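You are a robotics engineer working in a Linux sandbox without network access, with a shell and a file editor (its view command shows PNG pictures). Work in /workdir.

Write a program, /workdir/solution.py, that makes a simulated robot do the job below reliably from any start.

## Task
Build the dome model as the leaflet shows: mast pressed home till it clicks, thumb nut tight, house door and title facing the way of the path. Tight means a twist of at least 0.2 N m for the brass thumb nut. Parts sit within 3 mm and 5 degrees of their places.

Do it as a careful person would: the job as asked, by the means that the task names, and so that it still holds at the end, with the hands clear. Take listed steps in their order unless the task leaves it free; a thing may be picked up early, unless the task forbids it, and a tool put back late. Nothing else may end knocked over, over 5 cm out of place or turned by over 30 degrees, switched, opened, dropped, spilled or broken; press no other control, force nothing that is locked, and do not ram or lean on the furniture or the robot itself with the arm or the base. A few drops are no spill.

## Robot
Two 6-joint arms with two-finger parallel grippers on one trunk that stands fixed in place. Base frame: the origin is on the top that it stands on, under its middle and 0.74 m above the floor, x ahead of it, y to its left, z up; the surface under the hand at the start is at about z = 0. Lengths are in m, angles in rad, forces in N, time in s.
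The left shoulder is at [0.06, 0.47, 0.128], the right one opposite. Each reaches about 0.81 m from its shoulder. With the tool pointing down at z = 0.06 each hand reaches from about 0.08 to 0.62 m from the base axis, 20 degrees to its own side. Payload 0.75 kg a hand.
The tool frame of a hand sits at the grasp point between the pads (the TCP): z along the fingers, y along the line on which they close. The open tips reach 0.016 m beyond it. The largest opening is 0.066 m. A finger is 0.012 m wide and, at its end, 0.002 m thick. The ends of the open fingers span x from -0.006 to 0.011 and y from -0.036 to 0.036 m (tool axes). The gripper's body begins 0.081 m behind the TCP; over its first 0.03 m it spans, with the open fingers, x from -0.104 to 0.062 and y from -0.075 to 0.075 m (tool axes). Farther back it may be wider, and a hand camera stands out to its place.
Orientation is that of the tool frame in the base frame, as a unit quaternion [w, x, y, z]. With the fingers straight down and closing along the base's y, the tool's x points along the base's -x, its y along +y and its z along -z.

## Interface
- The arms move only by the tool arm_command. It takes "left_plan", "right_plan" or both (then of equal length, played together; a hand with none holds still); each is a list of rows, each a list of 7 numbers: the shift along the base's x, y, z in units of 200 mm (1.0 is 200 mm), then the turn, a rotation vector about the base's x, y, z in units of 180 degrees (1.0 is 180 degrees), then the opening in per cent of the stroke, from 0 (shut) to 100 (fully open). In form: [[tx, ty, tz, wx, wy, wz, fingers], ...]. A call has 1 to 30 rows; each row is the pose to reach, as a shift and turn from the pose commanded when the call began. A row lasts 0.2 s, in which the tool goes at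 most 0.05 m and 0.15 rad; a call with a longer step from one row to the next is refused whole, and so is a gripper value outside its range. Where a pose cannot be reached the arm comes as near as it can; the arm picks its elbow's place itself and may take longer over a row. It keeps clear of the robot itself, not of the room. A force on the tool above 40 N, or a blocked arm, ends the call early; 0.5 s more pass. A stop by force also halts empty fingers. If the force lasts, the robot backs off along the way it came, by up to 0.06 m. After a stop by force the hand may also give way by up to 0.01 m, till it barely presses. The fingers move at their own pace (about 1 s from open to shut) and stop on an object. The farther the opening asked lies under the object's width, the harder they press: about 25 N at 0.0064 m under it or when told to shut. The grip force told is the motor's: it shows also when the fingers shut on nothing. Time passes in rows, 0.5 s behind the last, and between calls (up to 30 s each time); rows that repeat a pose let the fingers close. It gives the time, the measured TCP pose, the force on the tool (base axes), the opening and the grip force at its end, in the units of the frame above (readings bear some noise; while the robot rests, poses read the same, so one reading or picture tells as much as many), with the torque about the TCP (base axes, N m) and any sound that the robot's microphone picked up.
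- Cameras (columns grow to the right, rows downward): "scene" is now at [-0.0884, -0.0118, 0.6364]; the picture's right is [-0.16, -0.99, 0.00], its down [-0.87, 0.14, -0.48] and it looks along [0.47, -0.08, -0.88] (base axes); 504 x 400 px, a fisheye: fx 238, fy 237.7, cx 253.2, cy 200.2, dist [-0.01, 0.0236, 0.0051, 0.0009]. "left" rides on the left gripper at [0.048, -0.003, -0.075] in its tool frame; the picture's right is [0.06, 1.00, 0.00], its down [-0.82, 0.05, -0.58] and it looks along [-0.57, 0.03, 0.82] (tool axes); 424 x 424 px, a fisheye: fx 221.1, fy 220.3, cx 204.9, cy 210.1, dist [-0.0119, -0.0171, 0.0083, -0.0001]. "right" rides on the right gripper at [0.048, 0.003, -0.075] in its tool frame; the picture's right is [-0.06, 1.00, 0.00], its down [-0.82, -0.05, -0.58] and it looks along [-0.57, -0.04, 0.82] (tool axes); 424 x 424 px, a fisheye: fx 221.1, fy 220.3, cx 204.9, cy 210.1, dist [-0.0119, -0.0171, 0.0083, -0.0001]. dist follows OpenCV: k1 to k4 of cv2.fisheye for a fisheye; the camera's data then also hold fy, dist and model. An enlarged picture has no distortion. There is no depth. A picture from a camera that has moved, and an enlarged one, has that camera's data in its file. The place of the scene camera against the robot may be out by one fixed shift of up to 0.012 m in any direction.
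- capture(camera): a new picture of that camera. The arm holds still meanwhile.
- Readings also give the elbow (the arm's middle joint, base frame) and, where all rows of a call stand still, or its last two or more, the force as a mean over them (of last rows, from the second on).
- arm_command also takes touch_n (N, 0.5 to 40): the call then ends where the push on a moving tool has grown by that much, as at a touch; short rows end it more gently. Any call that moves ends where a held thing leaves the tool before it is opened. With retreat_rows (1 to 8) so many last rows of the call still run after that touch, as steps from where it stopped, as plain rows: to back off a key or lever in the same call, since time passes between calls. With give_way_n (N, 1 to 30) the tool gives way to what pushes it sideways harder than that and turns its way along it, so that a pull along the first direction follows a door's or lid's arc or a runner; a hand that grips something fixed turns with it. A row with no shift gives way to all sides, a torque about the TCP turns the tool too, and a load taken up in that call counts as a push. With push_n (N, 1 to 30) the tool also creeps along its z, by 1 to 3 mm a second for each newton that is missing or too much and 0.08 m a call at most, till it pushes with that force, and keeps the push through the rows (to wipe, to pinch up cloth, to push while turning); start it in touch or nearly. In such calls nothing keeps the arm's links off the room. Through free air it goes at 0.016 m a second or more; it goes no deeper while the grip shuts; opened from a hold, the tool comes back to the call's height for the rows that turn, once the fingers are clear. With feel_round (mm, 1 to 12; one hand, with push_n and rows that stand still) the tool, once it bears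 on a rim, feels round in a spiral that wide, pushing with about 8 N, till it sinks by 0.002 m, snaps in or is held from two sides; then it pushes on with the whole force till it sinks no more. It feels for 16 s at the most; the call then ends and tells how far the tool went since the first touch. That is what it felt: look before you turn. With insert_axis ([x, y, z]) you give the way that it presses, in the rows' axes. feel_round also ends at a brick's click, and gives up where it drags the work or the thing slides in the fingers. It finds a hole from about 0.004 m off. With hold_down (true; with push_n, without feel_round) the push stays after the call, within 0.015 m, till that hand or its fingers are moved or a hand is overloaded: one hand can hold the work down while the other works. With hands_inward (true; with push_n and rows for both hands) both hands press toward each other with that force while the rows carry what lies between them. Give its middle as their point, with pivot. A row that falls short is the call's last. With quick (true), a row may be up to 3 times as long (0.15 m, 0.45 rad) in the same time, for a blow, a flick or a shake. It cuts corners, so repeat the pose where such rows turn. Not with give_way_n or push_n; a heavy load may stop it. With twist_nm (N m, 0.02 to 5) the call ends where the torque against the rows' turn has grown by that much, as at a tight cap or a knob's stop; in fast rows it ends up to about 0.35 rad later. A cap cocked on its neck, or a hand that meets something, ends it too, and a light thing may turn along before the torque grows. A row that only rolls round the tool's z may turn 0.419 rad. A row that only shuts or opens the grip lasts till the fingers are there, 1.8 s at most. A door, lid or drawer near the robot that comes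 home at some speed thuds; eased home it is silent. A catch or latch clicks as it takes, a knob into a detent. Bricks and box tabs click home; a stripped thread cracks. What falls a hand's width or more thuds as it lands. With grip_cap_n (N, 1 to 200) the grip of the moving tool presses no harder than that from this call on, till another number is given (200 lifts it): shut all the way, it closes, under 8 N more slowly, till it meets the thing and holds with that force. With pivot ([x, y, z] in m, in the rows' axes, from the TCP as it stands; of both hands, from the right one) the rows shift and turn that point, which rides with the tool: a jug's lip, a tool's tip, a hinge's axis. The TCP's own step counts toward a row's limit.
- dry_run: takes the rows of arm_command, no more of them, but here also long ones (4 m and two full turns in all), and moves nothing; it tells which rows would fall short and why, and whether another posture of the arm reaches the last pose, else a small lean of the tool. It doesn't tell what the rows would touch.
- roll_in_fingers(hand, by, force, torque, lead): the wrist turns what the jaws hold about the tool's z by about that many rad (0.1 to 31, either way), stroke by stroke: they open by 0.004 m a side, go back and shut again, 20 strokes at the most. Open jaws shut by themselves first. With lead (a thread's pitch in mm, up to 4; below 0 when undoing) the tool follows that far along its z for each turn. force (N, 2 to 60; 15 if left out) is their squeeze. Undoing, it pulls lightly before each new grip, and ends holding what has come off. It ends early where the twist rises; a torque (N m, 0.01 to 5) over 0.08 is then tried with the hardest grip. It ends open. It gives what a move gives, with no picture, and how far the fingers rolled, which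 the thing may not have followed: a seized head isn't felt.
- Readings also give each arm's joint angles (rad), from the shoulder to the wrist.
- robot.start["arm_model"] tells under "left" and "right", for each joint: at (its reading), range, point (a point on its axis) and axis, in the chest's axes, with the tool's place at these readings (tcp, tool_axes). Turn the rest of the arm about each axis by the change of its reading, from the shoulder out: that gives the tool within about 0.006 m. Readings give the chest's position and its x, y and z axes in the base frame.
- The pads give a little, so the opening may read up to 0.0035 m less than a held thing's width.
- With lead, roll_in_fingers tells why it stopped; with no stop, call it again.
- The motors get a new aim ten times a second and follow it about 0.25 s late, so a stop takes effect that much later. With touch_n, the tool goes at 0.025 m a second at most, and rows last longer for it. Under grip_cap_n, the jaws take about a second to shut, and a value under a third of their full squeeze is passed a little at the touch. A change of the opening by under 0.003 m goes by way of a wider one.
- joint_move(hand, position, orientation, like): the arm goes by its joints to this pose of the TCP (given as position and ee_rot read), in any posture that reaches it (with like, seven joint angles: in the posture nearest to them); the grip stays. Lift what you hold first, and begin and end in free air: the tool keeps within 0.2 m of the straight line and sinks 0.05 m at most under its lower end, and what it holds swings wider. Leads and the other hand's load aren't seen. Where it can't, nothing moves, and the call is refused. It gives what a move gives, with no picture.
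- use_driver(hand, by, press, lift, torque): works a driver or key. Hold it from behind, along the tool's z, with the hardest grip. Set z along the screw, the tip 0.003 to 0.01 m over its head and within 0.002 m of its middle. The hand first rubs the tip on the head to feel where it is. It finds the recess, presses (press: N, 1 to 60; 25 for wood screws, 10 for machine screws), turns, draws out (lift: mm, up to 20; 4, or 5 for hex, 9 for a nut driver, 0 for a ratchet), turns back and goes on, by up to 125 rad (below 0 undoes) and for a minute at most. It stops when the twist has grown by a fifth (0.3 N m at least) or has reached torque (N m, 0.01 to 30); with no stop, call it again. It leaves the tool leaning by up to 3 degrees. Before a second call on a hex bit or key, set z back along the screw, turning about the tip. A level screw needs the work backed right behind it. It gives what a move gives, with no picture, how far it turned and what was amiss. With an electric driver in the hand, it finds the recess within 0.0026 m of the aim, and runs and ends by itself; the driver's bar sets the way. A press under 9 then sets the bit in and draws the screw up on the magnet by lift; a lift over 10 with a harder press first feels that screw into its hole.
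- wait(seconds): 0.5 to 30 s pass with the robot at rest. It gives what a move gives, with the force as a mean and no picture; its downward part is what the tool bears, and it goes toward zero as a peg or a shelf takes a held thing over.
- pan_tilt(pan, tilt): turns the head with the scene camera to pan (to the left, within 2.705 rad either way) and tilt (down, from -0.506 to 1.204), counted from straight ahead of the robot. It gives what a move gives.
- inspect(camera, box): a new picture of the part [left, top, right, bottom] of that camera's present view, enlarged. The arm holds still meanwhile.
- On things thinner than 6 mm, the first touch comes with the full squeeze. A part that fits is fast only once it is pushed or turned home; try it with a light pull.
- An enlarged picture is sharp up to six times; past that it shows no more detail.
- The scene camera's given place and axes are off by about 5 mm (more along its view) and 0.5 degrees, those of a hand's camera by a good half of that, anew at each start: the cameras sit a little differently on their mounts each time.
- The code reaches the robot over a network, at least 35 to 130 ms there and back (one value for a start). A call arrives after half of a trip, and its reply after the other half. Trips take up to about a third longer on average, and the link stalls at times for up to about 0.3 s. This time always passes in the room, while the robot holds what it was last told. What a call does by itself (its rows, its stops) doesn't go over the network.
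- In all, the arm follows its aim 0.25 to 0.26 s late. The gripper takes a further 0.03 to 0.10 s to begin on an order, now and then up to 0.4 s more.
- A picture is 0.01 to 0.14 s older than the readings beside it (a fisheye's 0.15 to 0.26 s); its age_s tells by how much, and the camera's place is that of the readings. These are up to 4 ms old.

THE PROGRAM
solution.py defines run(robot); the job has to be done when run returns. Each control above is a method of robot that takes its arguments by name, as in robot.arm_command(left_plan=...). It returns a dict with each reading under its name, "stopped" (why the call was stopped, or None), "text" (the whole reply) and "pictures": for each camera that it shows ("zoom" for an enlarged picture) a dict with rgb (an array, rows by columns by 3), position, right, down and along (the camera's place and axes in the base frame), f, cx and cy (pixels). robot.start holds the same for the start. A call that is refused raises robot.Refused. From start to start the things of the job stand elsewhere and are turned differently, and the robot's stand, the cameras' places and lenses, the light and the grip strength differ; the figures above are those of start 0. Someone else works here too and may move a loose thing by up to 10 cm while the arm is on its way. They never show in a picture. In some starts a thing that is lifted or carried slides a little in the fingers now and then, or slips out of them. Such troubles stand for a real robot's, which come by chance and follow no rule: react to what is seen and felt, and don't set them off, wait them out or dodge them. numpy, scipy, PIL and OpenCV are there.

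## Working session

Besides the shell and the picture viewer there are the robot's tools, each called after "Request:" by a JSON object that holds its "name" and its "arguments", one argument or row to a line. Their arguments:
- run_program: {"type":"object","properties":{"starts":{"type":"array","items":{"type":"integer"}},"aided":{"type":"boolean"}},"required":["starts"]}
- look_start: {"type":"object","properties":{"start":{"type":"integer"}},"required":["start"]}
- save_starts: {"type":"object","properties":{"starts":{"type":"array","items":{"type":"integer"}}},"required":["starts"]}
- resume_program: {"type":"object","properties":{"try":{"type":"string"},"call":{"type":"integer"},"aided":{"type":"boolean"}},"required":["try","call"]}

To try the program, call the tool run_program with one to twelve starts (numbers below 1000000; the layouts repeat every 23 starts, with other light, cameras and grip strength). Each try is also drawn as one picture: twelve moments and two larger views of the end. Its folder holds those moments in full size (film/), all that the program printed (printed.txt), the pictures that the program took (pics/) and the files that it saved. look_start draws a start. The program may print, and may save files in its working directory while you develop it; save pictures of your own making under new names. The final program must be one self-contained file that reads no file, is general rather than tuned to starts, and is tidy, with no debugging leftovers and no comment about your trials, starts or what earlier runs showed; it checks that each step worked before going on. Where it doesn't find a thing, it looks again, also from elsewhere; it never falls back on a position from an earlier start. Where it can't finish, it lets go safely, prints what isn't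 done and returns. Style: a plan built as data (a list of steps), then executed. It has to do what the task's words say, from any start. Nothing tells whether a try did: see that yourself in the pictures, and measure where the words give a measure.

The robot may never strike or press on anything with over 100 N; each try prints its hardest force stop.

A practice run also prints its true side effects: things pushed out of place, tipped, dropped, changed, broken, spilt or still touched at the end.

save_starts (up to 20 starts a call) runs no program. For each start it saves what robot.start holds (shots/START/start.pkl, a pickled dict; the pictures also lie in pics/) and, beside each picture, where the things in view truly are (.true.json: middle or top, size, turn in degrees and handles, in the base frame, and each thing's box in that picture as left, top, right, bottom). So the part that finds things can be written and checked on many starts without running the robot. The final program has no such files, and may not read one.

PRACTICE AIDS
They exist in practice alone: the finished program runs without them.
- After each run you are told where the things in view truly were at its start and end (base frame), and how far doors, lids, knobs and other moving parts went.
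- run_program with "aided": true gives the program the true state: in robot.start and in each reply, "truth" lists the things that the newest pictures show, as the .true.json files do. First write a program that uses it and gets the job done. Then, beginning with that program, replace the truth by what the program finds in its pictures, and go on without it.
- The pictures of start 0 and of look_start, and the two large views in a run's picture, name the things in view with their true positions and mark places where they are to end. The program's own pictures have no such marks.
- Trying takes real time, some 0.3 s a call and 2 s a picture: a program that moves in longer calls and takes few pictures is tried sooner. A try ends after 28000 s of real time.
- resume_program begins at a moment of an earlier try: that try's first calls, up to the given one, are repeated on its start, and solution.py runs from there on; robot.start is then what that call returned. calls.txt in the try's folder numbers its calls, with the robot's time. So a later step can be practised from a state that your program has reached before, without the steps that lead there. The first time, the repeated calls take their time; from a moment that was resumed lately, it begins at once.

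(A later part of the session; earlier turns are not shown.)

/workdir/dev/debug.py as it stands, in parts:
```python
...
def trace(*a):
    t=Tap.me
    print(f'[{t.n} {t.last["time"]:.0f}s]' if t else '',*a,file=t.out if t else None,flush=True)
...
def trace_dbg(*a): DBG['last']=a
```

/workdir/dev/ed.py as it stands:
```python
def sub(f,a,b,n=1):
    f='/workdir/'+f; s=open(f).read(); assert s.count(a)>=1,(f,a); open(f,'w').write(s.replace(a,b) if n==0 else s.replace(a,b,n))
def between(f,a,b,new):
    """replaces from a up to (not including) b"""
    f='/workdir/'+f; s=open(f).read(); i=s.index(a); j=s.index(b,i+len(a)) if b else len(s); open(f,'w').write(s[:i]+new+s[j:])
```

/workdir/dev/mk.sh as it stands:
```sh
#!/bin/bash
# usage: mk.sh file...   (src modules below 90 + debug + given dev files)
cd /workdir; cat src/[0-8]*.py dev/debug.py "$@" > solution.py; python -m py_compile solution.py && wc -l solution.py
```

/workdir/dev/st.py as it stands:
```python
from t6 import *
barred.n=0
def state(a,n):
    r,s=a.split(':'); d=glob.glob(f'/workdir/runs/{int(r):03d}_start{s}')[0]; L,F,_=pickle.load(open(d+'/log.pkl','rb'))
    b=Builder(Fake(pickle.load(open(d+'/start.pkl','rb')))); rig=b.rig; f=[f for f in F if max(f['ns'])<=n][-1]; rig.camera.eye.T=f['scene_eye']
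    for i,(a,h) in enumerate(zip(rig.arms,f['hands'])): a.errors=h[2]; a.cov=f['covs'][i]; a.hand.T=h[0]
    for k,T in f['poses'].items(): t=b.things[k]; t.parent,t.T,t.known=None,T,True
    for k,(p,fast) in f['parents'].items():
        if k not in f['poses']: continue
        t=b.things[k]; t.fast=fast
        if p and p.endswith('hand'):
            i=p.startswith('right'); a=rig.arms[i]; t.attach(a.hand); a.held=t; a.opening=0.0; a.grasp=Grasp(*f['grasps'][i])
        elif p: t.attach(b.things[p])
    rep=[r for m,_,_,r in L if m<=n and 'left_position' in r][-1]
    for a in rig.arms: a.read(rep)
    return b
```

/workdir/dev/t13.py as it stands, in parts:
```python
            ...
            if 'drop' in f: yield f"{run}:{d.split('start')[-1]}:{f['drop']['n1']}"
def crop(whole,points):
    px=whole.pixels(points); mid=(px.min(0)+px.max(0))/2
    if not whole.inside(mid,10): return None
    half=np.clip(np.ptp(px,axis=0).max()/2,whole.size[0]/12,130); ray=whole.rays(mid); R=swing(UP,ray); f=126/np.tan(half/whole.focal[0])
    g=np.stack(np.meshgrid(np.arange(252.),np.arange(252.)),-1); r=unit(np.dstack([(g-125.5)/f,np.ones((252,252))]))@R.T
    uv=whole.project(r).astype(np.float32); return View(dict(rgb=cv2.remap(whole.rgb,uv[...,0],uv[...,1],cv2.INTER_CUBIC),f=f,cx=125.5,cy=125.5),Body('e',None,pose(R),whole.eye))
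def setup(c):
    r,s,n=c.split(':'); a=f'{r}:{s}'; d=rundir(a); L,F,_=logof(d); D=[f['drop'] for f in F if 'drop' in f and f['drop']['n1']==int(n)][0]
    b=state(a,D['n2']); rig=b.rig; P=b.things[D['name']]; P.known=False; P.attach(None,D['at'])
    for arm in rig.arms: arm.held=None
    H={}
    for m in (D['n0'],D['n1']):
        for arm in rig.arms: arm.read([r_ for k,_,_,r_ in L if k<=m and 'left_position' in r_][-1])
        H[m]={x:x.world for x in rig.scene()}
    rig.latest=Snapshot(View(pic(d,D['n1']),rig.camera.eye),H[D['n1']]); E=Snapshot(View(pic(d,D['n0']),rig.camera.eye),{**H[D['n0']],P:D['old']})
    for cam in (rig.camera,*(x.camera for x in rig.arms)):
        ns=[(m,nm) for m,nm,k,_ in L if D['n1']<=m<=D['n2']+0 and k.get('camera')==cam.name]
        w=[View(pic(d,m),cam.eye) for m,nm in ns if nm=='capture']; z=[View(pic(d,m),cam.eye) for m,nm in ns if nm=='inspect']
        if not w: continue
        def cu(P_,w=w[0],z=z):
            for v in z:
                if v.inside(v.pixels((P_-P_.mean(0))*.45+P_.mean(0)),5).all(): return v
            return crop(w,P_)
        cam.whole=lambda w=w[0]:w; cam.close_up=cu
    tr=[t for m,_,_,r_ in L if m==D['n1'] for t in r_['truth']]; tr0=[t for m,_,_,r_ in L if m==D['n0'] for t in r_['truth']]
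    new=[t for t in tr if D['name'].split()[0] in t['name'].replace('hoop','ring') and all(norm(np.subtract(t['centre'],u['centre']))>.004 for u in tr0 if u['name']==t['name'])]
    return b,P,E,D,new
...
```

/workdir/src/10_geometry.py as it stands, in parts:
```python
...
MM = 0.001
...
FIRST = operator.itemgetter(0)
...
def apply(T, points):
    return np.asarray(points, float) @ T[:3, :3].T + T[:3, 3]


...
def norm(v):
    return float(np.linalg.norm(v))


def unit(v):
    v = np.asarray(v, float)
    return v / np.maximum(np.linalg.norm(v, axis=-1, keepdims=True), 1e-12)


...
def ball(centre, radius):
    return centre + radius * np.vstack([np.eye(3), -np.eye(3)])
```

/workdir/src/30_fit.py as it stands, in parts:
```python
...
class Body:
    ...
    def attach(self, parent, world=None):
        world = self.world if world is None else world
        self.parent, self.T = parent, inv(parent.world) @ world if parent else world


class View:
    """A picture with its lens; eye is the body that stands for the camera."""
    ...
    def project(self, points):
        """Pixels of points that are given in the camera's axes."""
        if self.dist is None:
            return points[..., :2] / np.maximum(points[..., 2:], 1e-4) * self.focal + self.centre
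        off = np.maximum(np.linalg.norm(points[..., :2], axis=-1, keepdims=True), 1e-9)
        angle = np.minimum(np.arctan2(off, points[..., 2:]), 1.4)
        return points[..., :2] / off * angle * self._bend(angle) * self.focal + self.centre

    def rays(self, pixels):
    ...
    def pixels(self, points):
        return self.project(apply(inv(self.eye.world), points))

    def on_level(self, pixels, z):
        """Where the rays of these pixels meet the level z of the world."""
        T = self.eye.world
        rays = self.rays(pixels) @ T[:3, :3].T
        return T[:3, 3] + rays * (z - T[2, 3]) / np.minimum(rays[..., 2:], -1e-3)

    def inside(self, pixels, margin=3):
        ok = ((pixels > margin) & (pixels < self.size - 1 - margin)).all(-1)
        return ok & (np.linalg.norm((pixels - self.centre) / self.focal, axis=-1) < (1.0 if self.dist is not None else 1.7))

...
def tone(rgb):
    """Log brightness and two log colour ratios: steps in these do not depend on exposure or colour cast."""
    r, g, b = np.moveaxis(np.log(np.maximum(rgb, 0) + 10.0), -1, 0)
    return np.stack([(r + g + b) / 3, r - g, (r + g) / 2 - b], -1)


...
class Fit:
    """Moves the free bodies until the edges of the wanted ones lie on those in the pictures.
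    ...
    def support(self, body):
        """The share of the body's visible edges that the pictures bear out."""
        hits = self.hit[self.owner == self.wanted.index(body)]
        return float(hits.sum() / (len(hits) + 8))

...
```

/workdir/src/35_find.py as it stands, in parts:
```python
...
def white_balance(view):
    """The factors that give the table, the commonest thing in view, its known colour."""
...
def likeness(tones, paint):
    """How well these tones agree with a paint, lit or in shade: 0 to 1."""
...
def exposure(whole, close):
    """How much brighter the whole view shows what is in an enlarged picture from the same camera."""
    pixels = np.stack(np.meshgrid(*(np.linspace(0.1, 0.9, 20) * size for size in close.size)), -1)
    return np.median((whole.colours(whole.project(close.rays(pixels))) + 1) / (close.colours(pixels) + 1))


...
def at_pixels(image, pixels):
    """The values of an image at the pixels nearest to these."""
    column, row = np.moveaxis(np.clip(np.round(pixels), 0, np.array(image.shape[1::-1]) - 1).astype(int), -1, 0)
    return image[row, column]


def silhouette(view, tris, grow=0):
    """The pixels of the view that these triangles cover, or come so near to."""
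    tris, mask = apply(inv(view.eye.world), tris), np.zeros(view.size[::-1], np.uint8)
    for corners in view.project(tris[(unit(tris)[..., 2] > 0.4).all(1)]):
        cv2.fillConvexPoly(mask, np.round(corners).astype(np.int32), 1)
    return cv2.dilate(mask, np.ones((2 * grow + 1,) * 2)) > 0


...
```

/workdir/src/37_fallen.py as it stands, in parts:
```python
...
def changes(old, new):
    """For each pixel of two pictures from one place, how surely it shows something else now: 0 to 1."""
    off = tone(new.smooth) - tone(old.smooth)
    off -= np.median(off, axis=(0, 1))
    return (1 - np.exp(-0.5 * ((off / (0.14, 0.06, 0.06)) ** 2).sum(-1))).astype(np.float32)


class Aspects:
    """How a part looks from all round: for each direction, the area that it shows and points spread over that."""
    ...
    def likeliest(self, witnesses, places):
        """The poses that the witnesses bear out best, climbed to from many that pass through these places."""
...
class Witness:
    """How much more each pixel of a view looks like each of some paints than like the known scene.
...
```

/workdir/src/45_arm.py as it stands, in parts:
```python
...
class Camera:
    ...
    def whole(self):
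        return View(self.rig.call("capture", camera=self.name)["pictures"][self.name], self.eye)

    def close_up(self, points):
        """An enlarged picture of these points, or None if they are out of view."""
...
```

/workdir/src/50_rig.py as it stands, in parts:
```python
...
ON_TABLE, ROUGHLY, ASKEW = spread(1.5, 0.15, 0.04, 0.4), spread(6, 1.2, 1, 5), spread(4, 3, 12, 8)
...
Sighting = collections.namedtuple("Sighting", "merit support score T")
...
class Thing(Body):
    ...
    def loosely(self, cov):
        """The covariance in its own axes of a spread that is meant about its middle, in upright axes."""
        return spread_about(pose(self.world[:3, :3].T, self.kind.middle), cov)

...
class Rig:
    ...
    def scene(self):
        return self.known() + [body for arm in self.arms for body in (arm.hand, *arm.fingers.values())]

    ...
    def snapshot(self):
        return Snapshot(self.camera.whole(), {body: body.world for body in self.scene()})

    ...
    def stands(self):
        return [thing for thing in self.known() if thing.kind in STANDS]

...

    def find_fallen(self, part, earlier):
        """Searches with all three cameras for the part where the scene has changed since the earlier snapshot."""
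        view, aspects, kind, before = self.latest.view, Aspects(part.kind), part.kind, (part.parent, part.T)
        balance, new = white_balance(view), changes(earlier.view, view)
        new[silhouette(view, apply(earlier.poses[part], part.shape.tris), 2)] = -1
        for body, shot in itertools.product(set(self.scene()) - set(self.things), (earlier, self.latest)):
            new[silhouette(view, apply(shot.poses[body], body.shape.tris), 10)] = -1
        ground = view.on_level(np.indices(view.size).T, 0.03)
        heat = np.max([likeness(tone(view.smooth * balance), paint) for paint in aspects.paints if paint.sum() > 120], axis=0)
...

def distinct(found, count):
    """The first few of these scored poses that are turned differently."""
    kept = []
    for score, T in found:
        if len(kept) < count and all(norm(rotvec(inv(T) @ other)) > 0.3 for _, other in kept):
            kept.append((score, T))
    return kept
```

```bash
cd /workdir/dev && python - <<'E'
from ed import *
between('dev/t13.py','def crop(','def setup','''def crop(whole,points):
    px=whole.pixels(points); mid=(px.min(0)+px.max(0))/2
    if not whole.inside(mid,10): return None
    half=np.clip(np.ptp(px,axis=0).max()/2,whole.size[0]/12,130); r=whole.rays(mid+half*np.array([(-1,0),(1,0),(0,-1),(0,1)])); fl=r[:,:2]/r[:,2:]
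    f=252/np.ptp(fl,axis=0).max(); c=125.5-f*(fl.min(0)+fl.max(0))/2
    g=np.stack(np.meshgrid(np.arange(252.),np.arange(252.)),-1); r=unit(np.dstack([(g-c)/f,np.ones((252,252))]))
    uv=whole.project(r).astype(np.float32); return View(dict(rgb=cv2.remap(whole.rgb,uv[...,0],uv[...,1],cv2.INTER_CUBIC),f=f,cx=c[0],cy=c[1]),whole.eye)
''')
between('src/50_rig.py','    def find_fallen','def distinct','''    def change_since(self, earlier, part, paints):
        """The map of what is new in the latest snapshot (below zero: it cannot tell), and where the part is likeliest."""
        view = self.latest.view
        new = changes(earlier.view, view)
        new[silhouette(view, apply(earlier.poses[part], part.shape.tris), 2)] = -1
        heat = np.where(new < 0, 0.15, np.maximum(new - 0.3, 0))
        for body, shot in itertools.product(set(self.scene()) - set(self.things), (earlier, self.latest)):
            hidden = silhouette(view, apply(shot.poses[body], body.shape.tris), 10)
            new[hidden], heat[hidden] = -1, 0
        tones, ground = tone(view.smooth * white_balance(view)), view.on_level(np.indices(view.size).T, 0.03)
        heat *= np.max([likeness(tones, paint) for paint in paints if paint.sum() > 120], axis=0)
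        heat *= np.exp(-np.linalg.norm((ground - part.middle)[..., :2], axis=-1) / 0.3) * (np.abs(ground[..., 1]) < 0.62)
        width = 0.6 * part.kind.radius * view.focal[0] / 0.7
        return new, ground.reshape(-1, 3)[cv2.GaussianBlur(heat, (0, 0), width).argmax()]

    def find_fallen(self, part, earlier):
        """Searches with all three cameras for the part where the scene has changed since the earlier snapshot."""
        view, aspects, kind, before = self.latest.view, Aspects(part.kind), part.kind, (part.parent, part.T)
        new, spot = self.change_since(earlier, part, aspects.paints)
        close = self.camera.close_up(ball(spot, 1.8 * kind.radius + 0.01))
        if not close:
            return False
        witnesses = [Witness(close, white_balance(view) * exposure(view, close), aspects.paints, self.scene(),
                             lambda pixels: at_pixels(new, view.project(close.rays(pixels))))]
        for side in (arm.camera.whole() for arm in self.arms):
            self.fit([side], self.stands(), {}, [], reaches=(24, 10, 4))
            witnesses.append(Witness(side, white_balance(side), aspects.paints, self.scene()))
        sharp = witnesses[0].sharp.max(0)
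        good = np.argwhere(sharp >= sharp.max() - 0.5 * abs(sharp.max()))[:, ::-1] * witnesses[0].step
        places = np.vstack([close.on_level(good, z) for z in np.arange(0, 0.16, 0.01)])
        found = distinct(aspects.likeliest(witnesses, places), 8)
        trace_dbg(witnesses, found)
        views = [close] + [arm.camera.close_up(ball(apply(found[0][1], kind.middle), 1.4 * kind.radius)) for arm in self.arms]
        views, sightings = [view for view in views if view], []
        for score, T in found + [(0, earlier.poses[part])]:
            part.attach(None, T)
            for _ in range(2):
                fit = Fit(views, [part], {part: part.loosely(ASKEW)}, self.scene(), (20, 8, 4))
            sightings.append(Sighting(fit.support(part) + 0.2 * score / max(found[0][0], 0.1), fit.support(part), score, part.T))
            trace("fallen", part.name, part.middle / MM, part.T[2, :3], f'{fit.support(part):.2f}/{score:.2f}', fit.hit.sum())
        best = max(sightings, key=FIRST)
        part.known = best.support > 0.6
        part.parent, part.T = (None, best.T) if part.known else before
        return part.known


''')
E
time python t13.py -p 29:0:334 29:11:102 29:15:140 29:15:270 29:15:97 29:13:98 29:18:447 29:15:564 29:18:405 29:21:98 29:21:180 29:18:317 2>&1 | tail -8
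```

```text
 | 0:334 ring 0.93 | 11:102 rib 1 0.91 e2,0 | 15:140 rib 1 0.91 e4,1 | 15:270 mast 0.73 new | 15:97 rib 5 0.49 NO | 13:98 rib 5 0.78 e14,1 new | 18:447 red t 0.69 e22,2 new | 15:564 house 0.57 NO | 18:405 hub 0.58 NO | 21:98 rib 8 0.41 NO | 21:180 rib 5 0.56 NO | 18:317 mast 0.77 new
real	1m31.613s
user	2m5.157s
sys	0m4.660s
```

View /workdir/v/a.png

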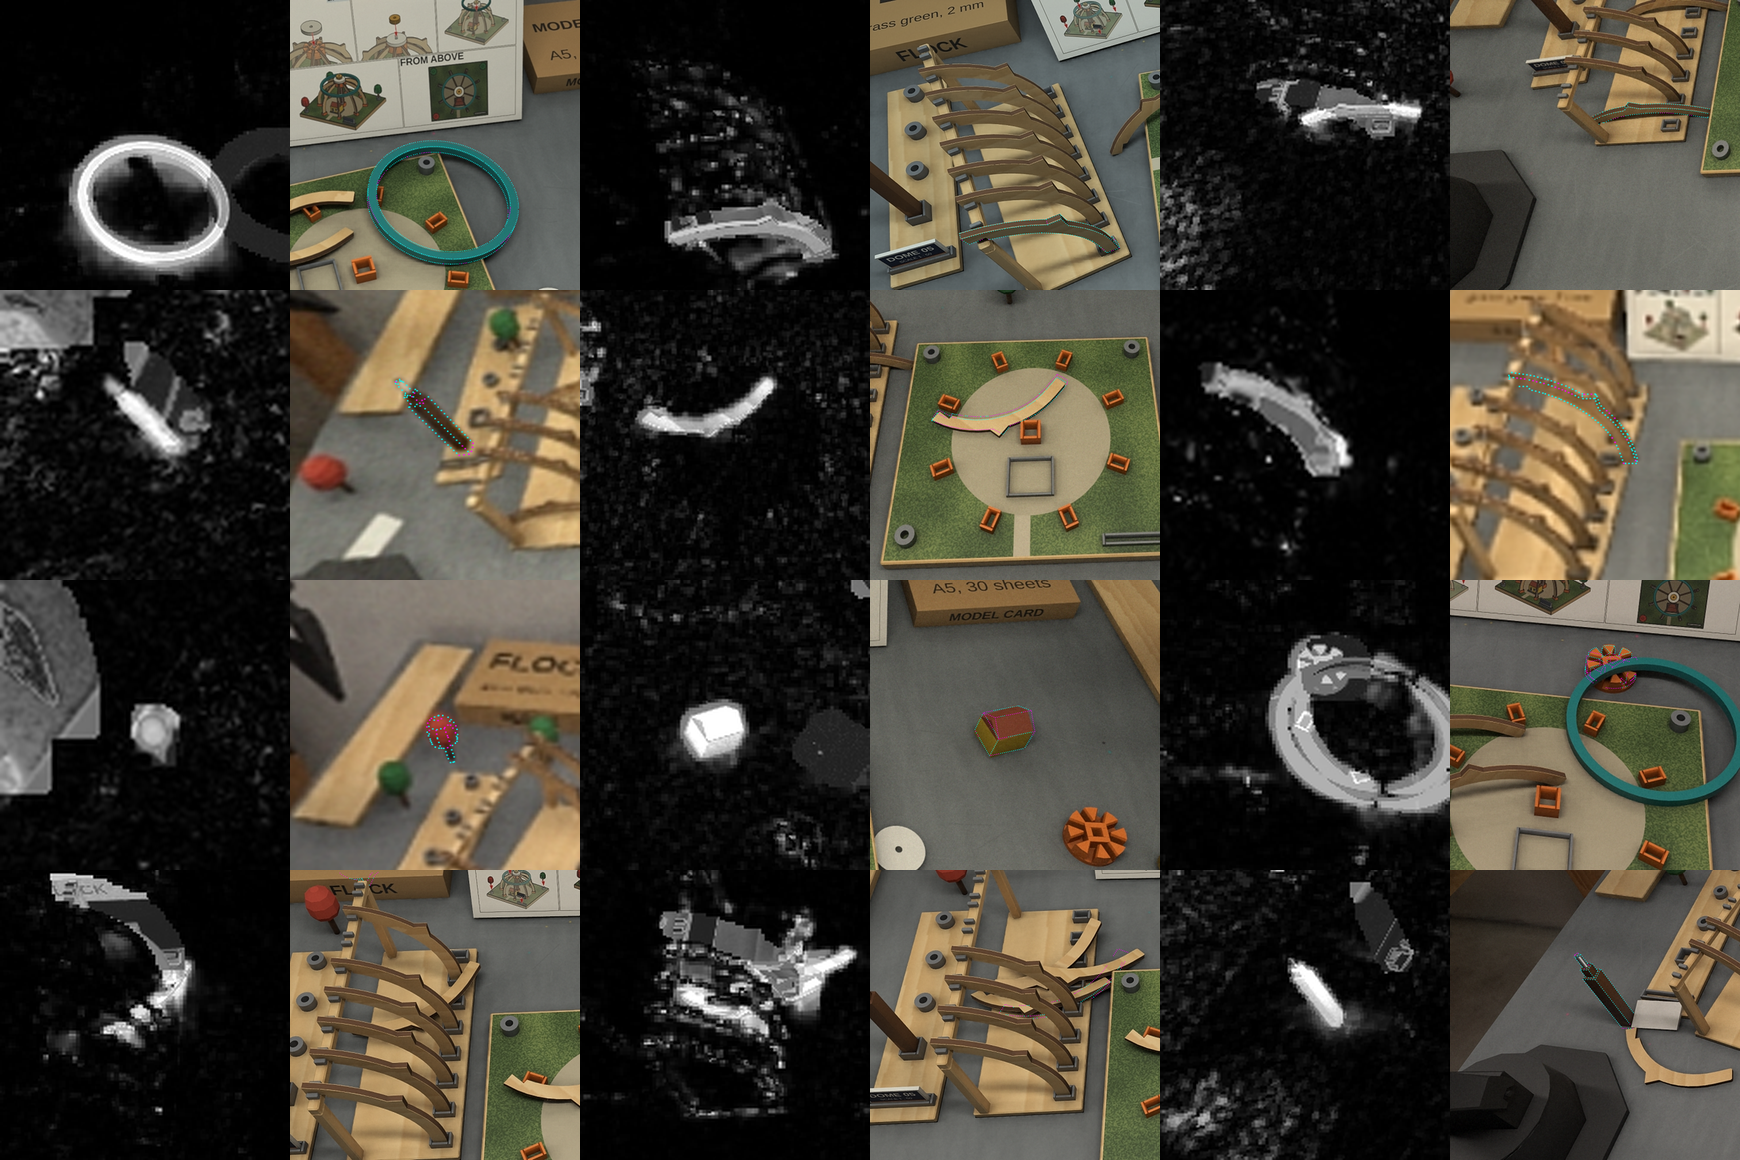

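```bash
cd /workdir && dev/mk.sh dev/e6.py && cat dev/e6.py && (python -m pyflakes solution.py 2>&1 | head) ; cat src/45_arm.py
```

```text
2274 solution.py

def run(robot):
    guarded(robot,build)
python3.13: No module named pyflakes


STROKE = 66 * MM
PAD = np.array([2.8, 0, 11]) * MM
FINGERS, PALM = {side: Shape(finger_faces(side)) for side in (1, -1)}, Shape(palm_faces())
ROW_UNITS = np.array([0.2, 0.2, 0.2, np.pi, np.pi, np.pi])
PLAY = spread(0.8, 0.5, 0.3, 0.15)
SLACK = np.array([0, 16, 15, 0, 6, 0]) * 1e-3
RUN_UP = (0, 0.25, 0.5, 0.7, 0.84, 0.94, 1)


class Trouble(Exception):
    """A step went wrong in a way that looking again and trying afresh may mend."""


class Camera:
    def __init__(self, rig, name, hand=None):
        picture = rig.robot.start["pictures"][name]
        self.rig, self.name, self.eye = rig, name, Body(name + " camera", T=camera_reading(picture))
        if hand:
            self.eye.T, self.eye.parent = inv(tool_reading(rig.robot.start, name)) @ self.eye.T, hand
        self.lens = View(picture, self.eye)

    def whole(self):
        return View(self.rig.call("capture", camera=self.name)["pictures"][self.name], self.eye)

    def close_up(self, points):
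        """An enlarged picture of these points, or None if they are out of view."""
        pixels, size = self.lens.pixels(points), self.lens.size
        middle = (pixels.min(0) + pixels.max(0)) / 2
        if not self.lens.inside(middle, 10):
            return None
        half = np.clip(np.ptp(pixels, axis=0).max() / 2, size[0] / 12, 130)
        middle = np.clip(middle, half, size - half)
        box = [int(x) for x in (*(middle - half), *(middle + half))]
        return View(self.rig.call("inspect", camera=self.name, box=box)["pictures"]["zoom"], self.eye)


class Arm:
    """One arm: where its hand truly is, and how to bring it to a pose in spite of soft, sticky joints.

    The true pose differs from the reading by a shift of the base, an offset in each joint and some play in the
    hand. These fifteen errors are learnt from the pictures.
    """

    def __init__(self, rig, side):
        start = rig.robot.start
        self.rig, self.side = rig, side
        self.link = Linkage(start["arm_model"][side], np.array(start["chest position"]))
        self.hand = Body(side + " hand", PALM)
        self.fingers = {s: Body("finger", shape, parent=self.hand) for s, shape in FINGERS.items()}
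        self.camera = Camera(rig, side, self.hand)
        self.errors = np.zeros(15)
        self.cov = block_diag(np.diag([10, 10, 3]) ** 2 * MM ** 2, np.diag([1.5, 1, 1, 3, 2, 3]) ** 2 * DEG ** 2, PLAY)
        self.opening, self.held, self.grasp = STROKE, None, None
        self.aimed, self.adrift = tool_reading(start, side), True
        self.read(start)

    def read(self, reply):
        """Takes the readings; the tool's position is told more finely than the joints, so it refines them."""
        q = np.array(reply[self.side + "_joint angles"])[JOINTS]
        T, J = self.link.jacobian(q)
        miss = reply[self.side + "_position"] - T[:3, 3]
        self.q = q + J[:3].T @ np.linalg.solve(J[:3] @ J[:3].T + 0.01 * np.eye(3), miss)
        self.gap = reply[self.side + "_finger_gap"]
        self.hand.T = self.pose_at(self.q)
        for side, finger in self.fingers.items():
            finger.T = shift(0, side * self.gap / 2)

    def pose_at(self, q):
        return shift(*self.errors[:3]) @ self.link.forward(q + self.errors[3:9]) @ nudge(self.errors[9:])

    def angles_for(self, T):
        """The joint readings at which the hand is truly at this pose, or at each of these."""
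        return self.link.inverse(shift(*-self.errors[:3]) @ T @ inv(nudge(self.errors[9:]))) - self.errors[3:9]

    def _slopes(self):
        T, J = self.link.jacobian(self.q + self.errors[3:9])
        return np.c_[block_diag(T[:3, :3].T, T[:3, :3].T) @ np.c_[np.eye(6, 3), J], np.eye(6)]

    def doubt(self):
        slopes = self._slopes()
        return slopes @ self.cov @ slopes.T

    def learn(self, left):
        """Takes in the hand's pose as a fit has set it; left is the covariance that the fit leaves."""
        seen, before = self.hand.T, self.doubt()
        gain = self.cov @ self._slopes().T @ np.linalg.inv(before)
        self.errors += gain @ six_of(inv(self.pose_at(self.q)) @ seen)
        self.errors[9:] = six_of(nudge(self.errors[9:]) @ inv(self.pose_at(self.q)) @ seen)
        self.cov -= gain @ (before - left) @ gain.T
        self.cov[9:, 9:] += 0.3 * PLAY

    def forget_play(self):
        self.errors[9:] = 0
        self.cov = block_diag(self.cov[:9, :9] + np.diag([0.3 * MM] * 3 + [0.05 * DEG] * 6) ** 2, PLAY)
        self.hand.T = self.pose_at(self.q)

    def rows(self, shifts):
        return {self.side + "_plan": [[*(six / ROW_UNITS).tolist(), 100 * self.opening / STROKE] for six in shifts]}

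    def send(self, shifts, strict=True):
        """One call with a row for each of these shifts and turns, which count from the present aim."""
        reply = self.rig.call("arm_command", **self.rows(shifts))
        short = "out of reach" in reply["text"]
        self.aimed, self.adrift = moved_by(self.aimed, shifts[-1]), self.adrift or short or bool(reply["stopped"])
        if reply["stopped"] or short and strict:
            raise Trouble(f"the {self.side} arm was stopped: {reply['stopped'] or 'out of reach'}")
        return reply

    def barred(self, poses):
        """Asks the robot which of these poses it would refuse, coming to them in turn from well in front."""
        ends = self.angles_for(np.array(poses))
        corners, shifts = [self.q, np.r_[ends[0, 0], 0.2, 1.2, 0, 1.6, ends[0, 5]], ends[0]], [np.zeros(6)]
        for q in [*np.linspace(*corners[:2], 9)[1:], *np.linspace(*corners[1:], 5)[1:-1], *ends]:
            six = gap_between(self.aimed, self.link.forward(q))
            turns = [six[3:] + 2 * np.pi * k * unit(six[3:]) for k in (-1, 0, 1)]
            shifts.append(np.r_[six[:3], min(turns, key=lambda turn: norm(turn - shifts[-1][3:]))])
        short = re.search(r"fall short: row ([\d, ]+)", self.rig.call("dry_run", **self.rows(shifts[1:]))["text"])
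        short = [int(row) for row in short[1].split(",")] if short else []
        return [row in short for row in range(len(shifts) - len(poses), len(shifts))]

    def anchor(self):
        """Sends the arm to where it is, so that its aim is known."""
        self.aimed, self.adrift = self.link.forward(self.q), False
        x, y, z, w = Rotation.from_matrix(self.aimed[:3, :3]).as_quat().tolist()
        self.rig.call("joint_move", hand=self.side, position=self.aimed[:3, 3].tolist(), orientation=[w, x, y, z],
                      like=np.insert(self.q, 2, 0).tolist())

    @property
    def spin(self):
        """The last joint's angle, counted the way that a nut is tightened."""
        return self.q[5] * (self.link.axes[5] @ self.link.tool[:3, 2])

    def roll(self, angle, sink=0.0):
        """Turns the last joint alone, while the hand sinks by so much; returns the twist that it reads at the end."""
        calls = int(abs(angle) / 3) + 1
        for _ in range(calls):
            shares = np.linspace(0, 1 / calls, int(abs(angle) / calls / 0.4) + 2)[1:, None]
            rows = shares * np.r_[self.aim(-sink * UP)[:3], angle * self.aimed[:3, 2]]
            reply = self.send([*rows, *rows[-1:].repeat(4, 0)])
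        return float(reply[self.side + "_moment"][2])

    def follow(self, path, rest=0):
        """Moves through these joint angles, then rests for some rows; each leg makes up for what the last missed."""
        poses = [self.link.forward(q) for q in [self.q, *path]]
        cuts = sorted({0, len(path), *range(len(path) - 3, 3, -10)})
        for first, last in zip(cuts, cuts[1:]):
            leg = poses[max(first, 1):last + 1] + poses[-1:] * rest * (last == len(path))
            self.send([gap_between(self.link.forward(self.q), T) for T in leg], strict=False)
            miss = gap_between(self.link.forward(self.q), poses[last])
            trace("   leg", miss / U)
            if norm(miss[:3]) > 0.045 or norm(miss[3:]) > 0.14:
                raise Trouble(f"the {self.side} arm fell short")

    def sweep(self, corners, stride=0.035, turn=0.12):
        """Joint angles along straight lines through these, near enough to each other to be rows."""
        path = []
        for q0, q1 in zip(corners, corners[1:]):
            poses = [self.link.forward(q) for q in np.linspace(q0, q1, 7)]
            gaps = 6 * np.linalg.norm([gap_between(a, b).reshape(2, 3) for a, b in zip(poses, poses[1:])], axis=2)
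            path += list(np.linspace(q0, q1, int((gaps / (stride, turn)).max()) + 2)[1:])
        return path

    def move(self, goal, stride=0.012, rest=0):
        """Goes to the pose along a straight line."""
        gap = gap_between(self.hand.T, goal)
        count = int(max(norm(gap[:3]) / stride, norm(gap[3:]) / 0.06)) + 1
        path = self.angles_for(np.array([moved_by(self.hand.T, gap * (i + 1) / count) for i in range(count)]))
        if not (path[:, 2].min() > 0.29 and np.abs(np.diff([self.q, *path], axis=0)).max() < 0.6):
            raise Trouble(f"the {self.side} arm cannot reach along a straight line")
        self.follow(path, rest)

    def rates(self, by, turn=(0, 0, 0)):
        """The changes of the joints for a small true shift and turn of the hand."""
        J = self.link.jacobian(self.q + self.errors[3:9])[1]
        return J.T @ np.linalg.solve(J @ J.T + 2e-5 * np.eye(6), np.r_[by, turn])

    def aim(self, by, turn=(0, 0, 0)):
        """The row for a small true shift and turn; the joints follow a row with no turn in it most evenly."""
        return self.link.jacobian(self.q)[1] @ self.rates(by, turn) * np.repeat([1, norm(turn) > 0], 3)

    def slide(self, by):
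        count = int(norm(by) / 0.006) + 1
        self.send(np.linspace(0, self.aim(by), count + 1)[1:])

    def withdraw(self, by, came):
        """Moves by so much after it came in that direction; first the joints that reverse take up their slack."""
        slack = self.link.jacobian(self.q)[1] @ (SLACK * (np.sign(self.rates(by)) - np.sign(self.rates(came))) / 2)
        self.send(slack + np.linspace(0, 1, int(norm(by) / 0.006) + 3)[:, None] ** 1.5 * self.aim(by))

    def misses(self, goal, points, way):
        """From these points of the hand to where the goal puts them: how far along the way, and each one's rest."""
        misses = apply(goal, points) - apply(self.hand.T, points)
        return misses.mean(0) @ way, misses - np.outer(misses @ way, way)

    def line_up(self, goal, points, way, within, turn_within=1.2 * DEG):
        """Brings these points of the hand onto their lines along the way, at about the goal.

        Friction holds each joint back by the same amount whenever it comes from the same side. So the hand takes
        the same short run-up again and again, each time aimed by what it missed before.
        """
        travel = self.rates(way * 20 * MM)[:3]
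        travel = np.where(travel < -2e-3, -1, 1) * np.maximum(np.abs(travel), (0.022, 0, 0.028))
        _, joints, axes = self.link.frames(self.q)
        run_up = np.r_[travel @ np.cross(axes[:3], joints[4] - joints[:3]), 0, 0, 0]
        for attempt in range(9):
            (ahead, aside), turn = self.misses(goal, points, way), gap_between(self.hand.T, goal)[3:]
            ease, worst = 1 + max(0, attempt - 2) / 5, np.linalg.norm(aside, axis=1).max()
            askew = norm(turn) > turn_within * ease or np.linalg.norm(aside - aside.mean(0), axis=1).max() > 0.7 * within * ease
            trace("   line", round(ahead / MM, 1), aside.ravel() / MM, turn / DEG, "T" * bool(askew))
            if attempt and worst < within * ease and not askew:
                return
            turn *= askew and (attempt > 0 or norm(turn) > 2 * DEG)
            by = aside.mean(0) + (ahead - 3 * MM * (attempt == 0)) * way - cross(turn, self.hand.T[:3, :3] @ np.mean(points, 0))
            top = self.aim(by, turn) - run_up
            self.send([*np.linspace(0, top, int(norm(top[:3]) / 0.01) + 2)[1:], *(top + share * run_up for share in RUN_UP)])

    def creep(self, goal, points, way, beyond=0.0):
        """Goes along the way in small steps to the goal, or so far beyond, unless it is held up; returns what lacks."""
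        (ahead, aside), lead = self.misses(goal, points, way), 0.0
        while lead < 4.5 * MM and ahead + beyond > 0.8 * MM:
            step = min(3 * MM, ahead + beyond)
            self.slide(step * way + np.clip(0.5 * aside.mean(0), -0.12 * step, 0.12 * step))
            before, (ahead, aside) = ahead, self.misses(goal, points, way)
            lead = max(0.0, 0.8 * lead + max(step, 1.5 * MM) - (before - ahead))
            trace("   creep", round(ahead / MM, 1), aside.ravel() / MM, round(lead / MM, 1), self.rig.robot.last[self.side + "_wrist_force"])
        return ahead

    def grip(self, part, grasp):
        self.open_to(0)
        self.grasp = grasp
        trace("shut", part.name, round(self.gap / MM, 1), [0])
        if self.has_lost_hold() or self.gap > grasp.width + 2.5 * MM:
            raise Trouble(f"the fingers have missed the {part.name}")

    def has_lost_hold(self):
        return self.gap < max(MM, 0.9 * self.grasp.width - 4 * MM)

    def open_to(self, gap):
        self.opening = float(np.clip(gap, 0, STROKE))
        self.send([np.zeros(6)] * 3)
```

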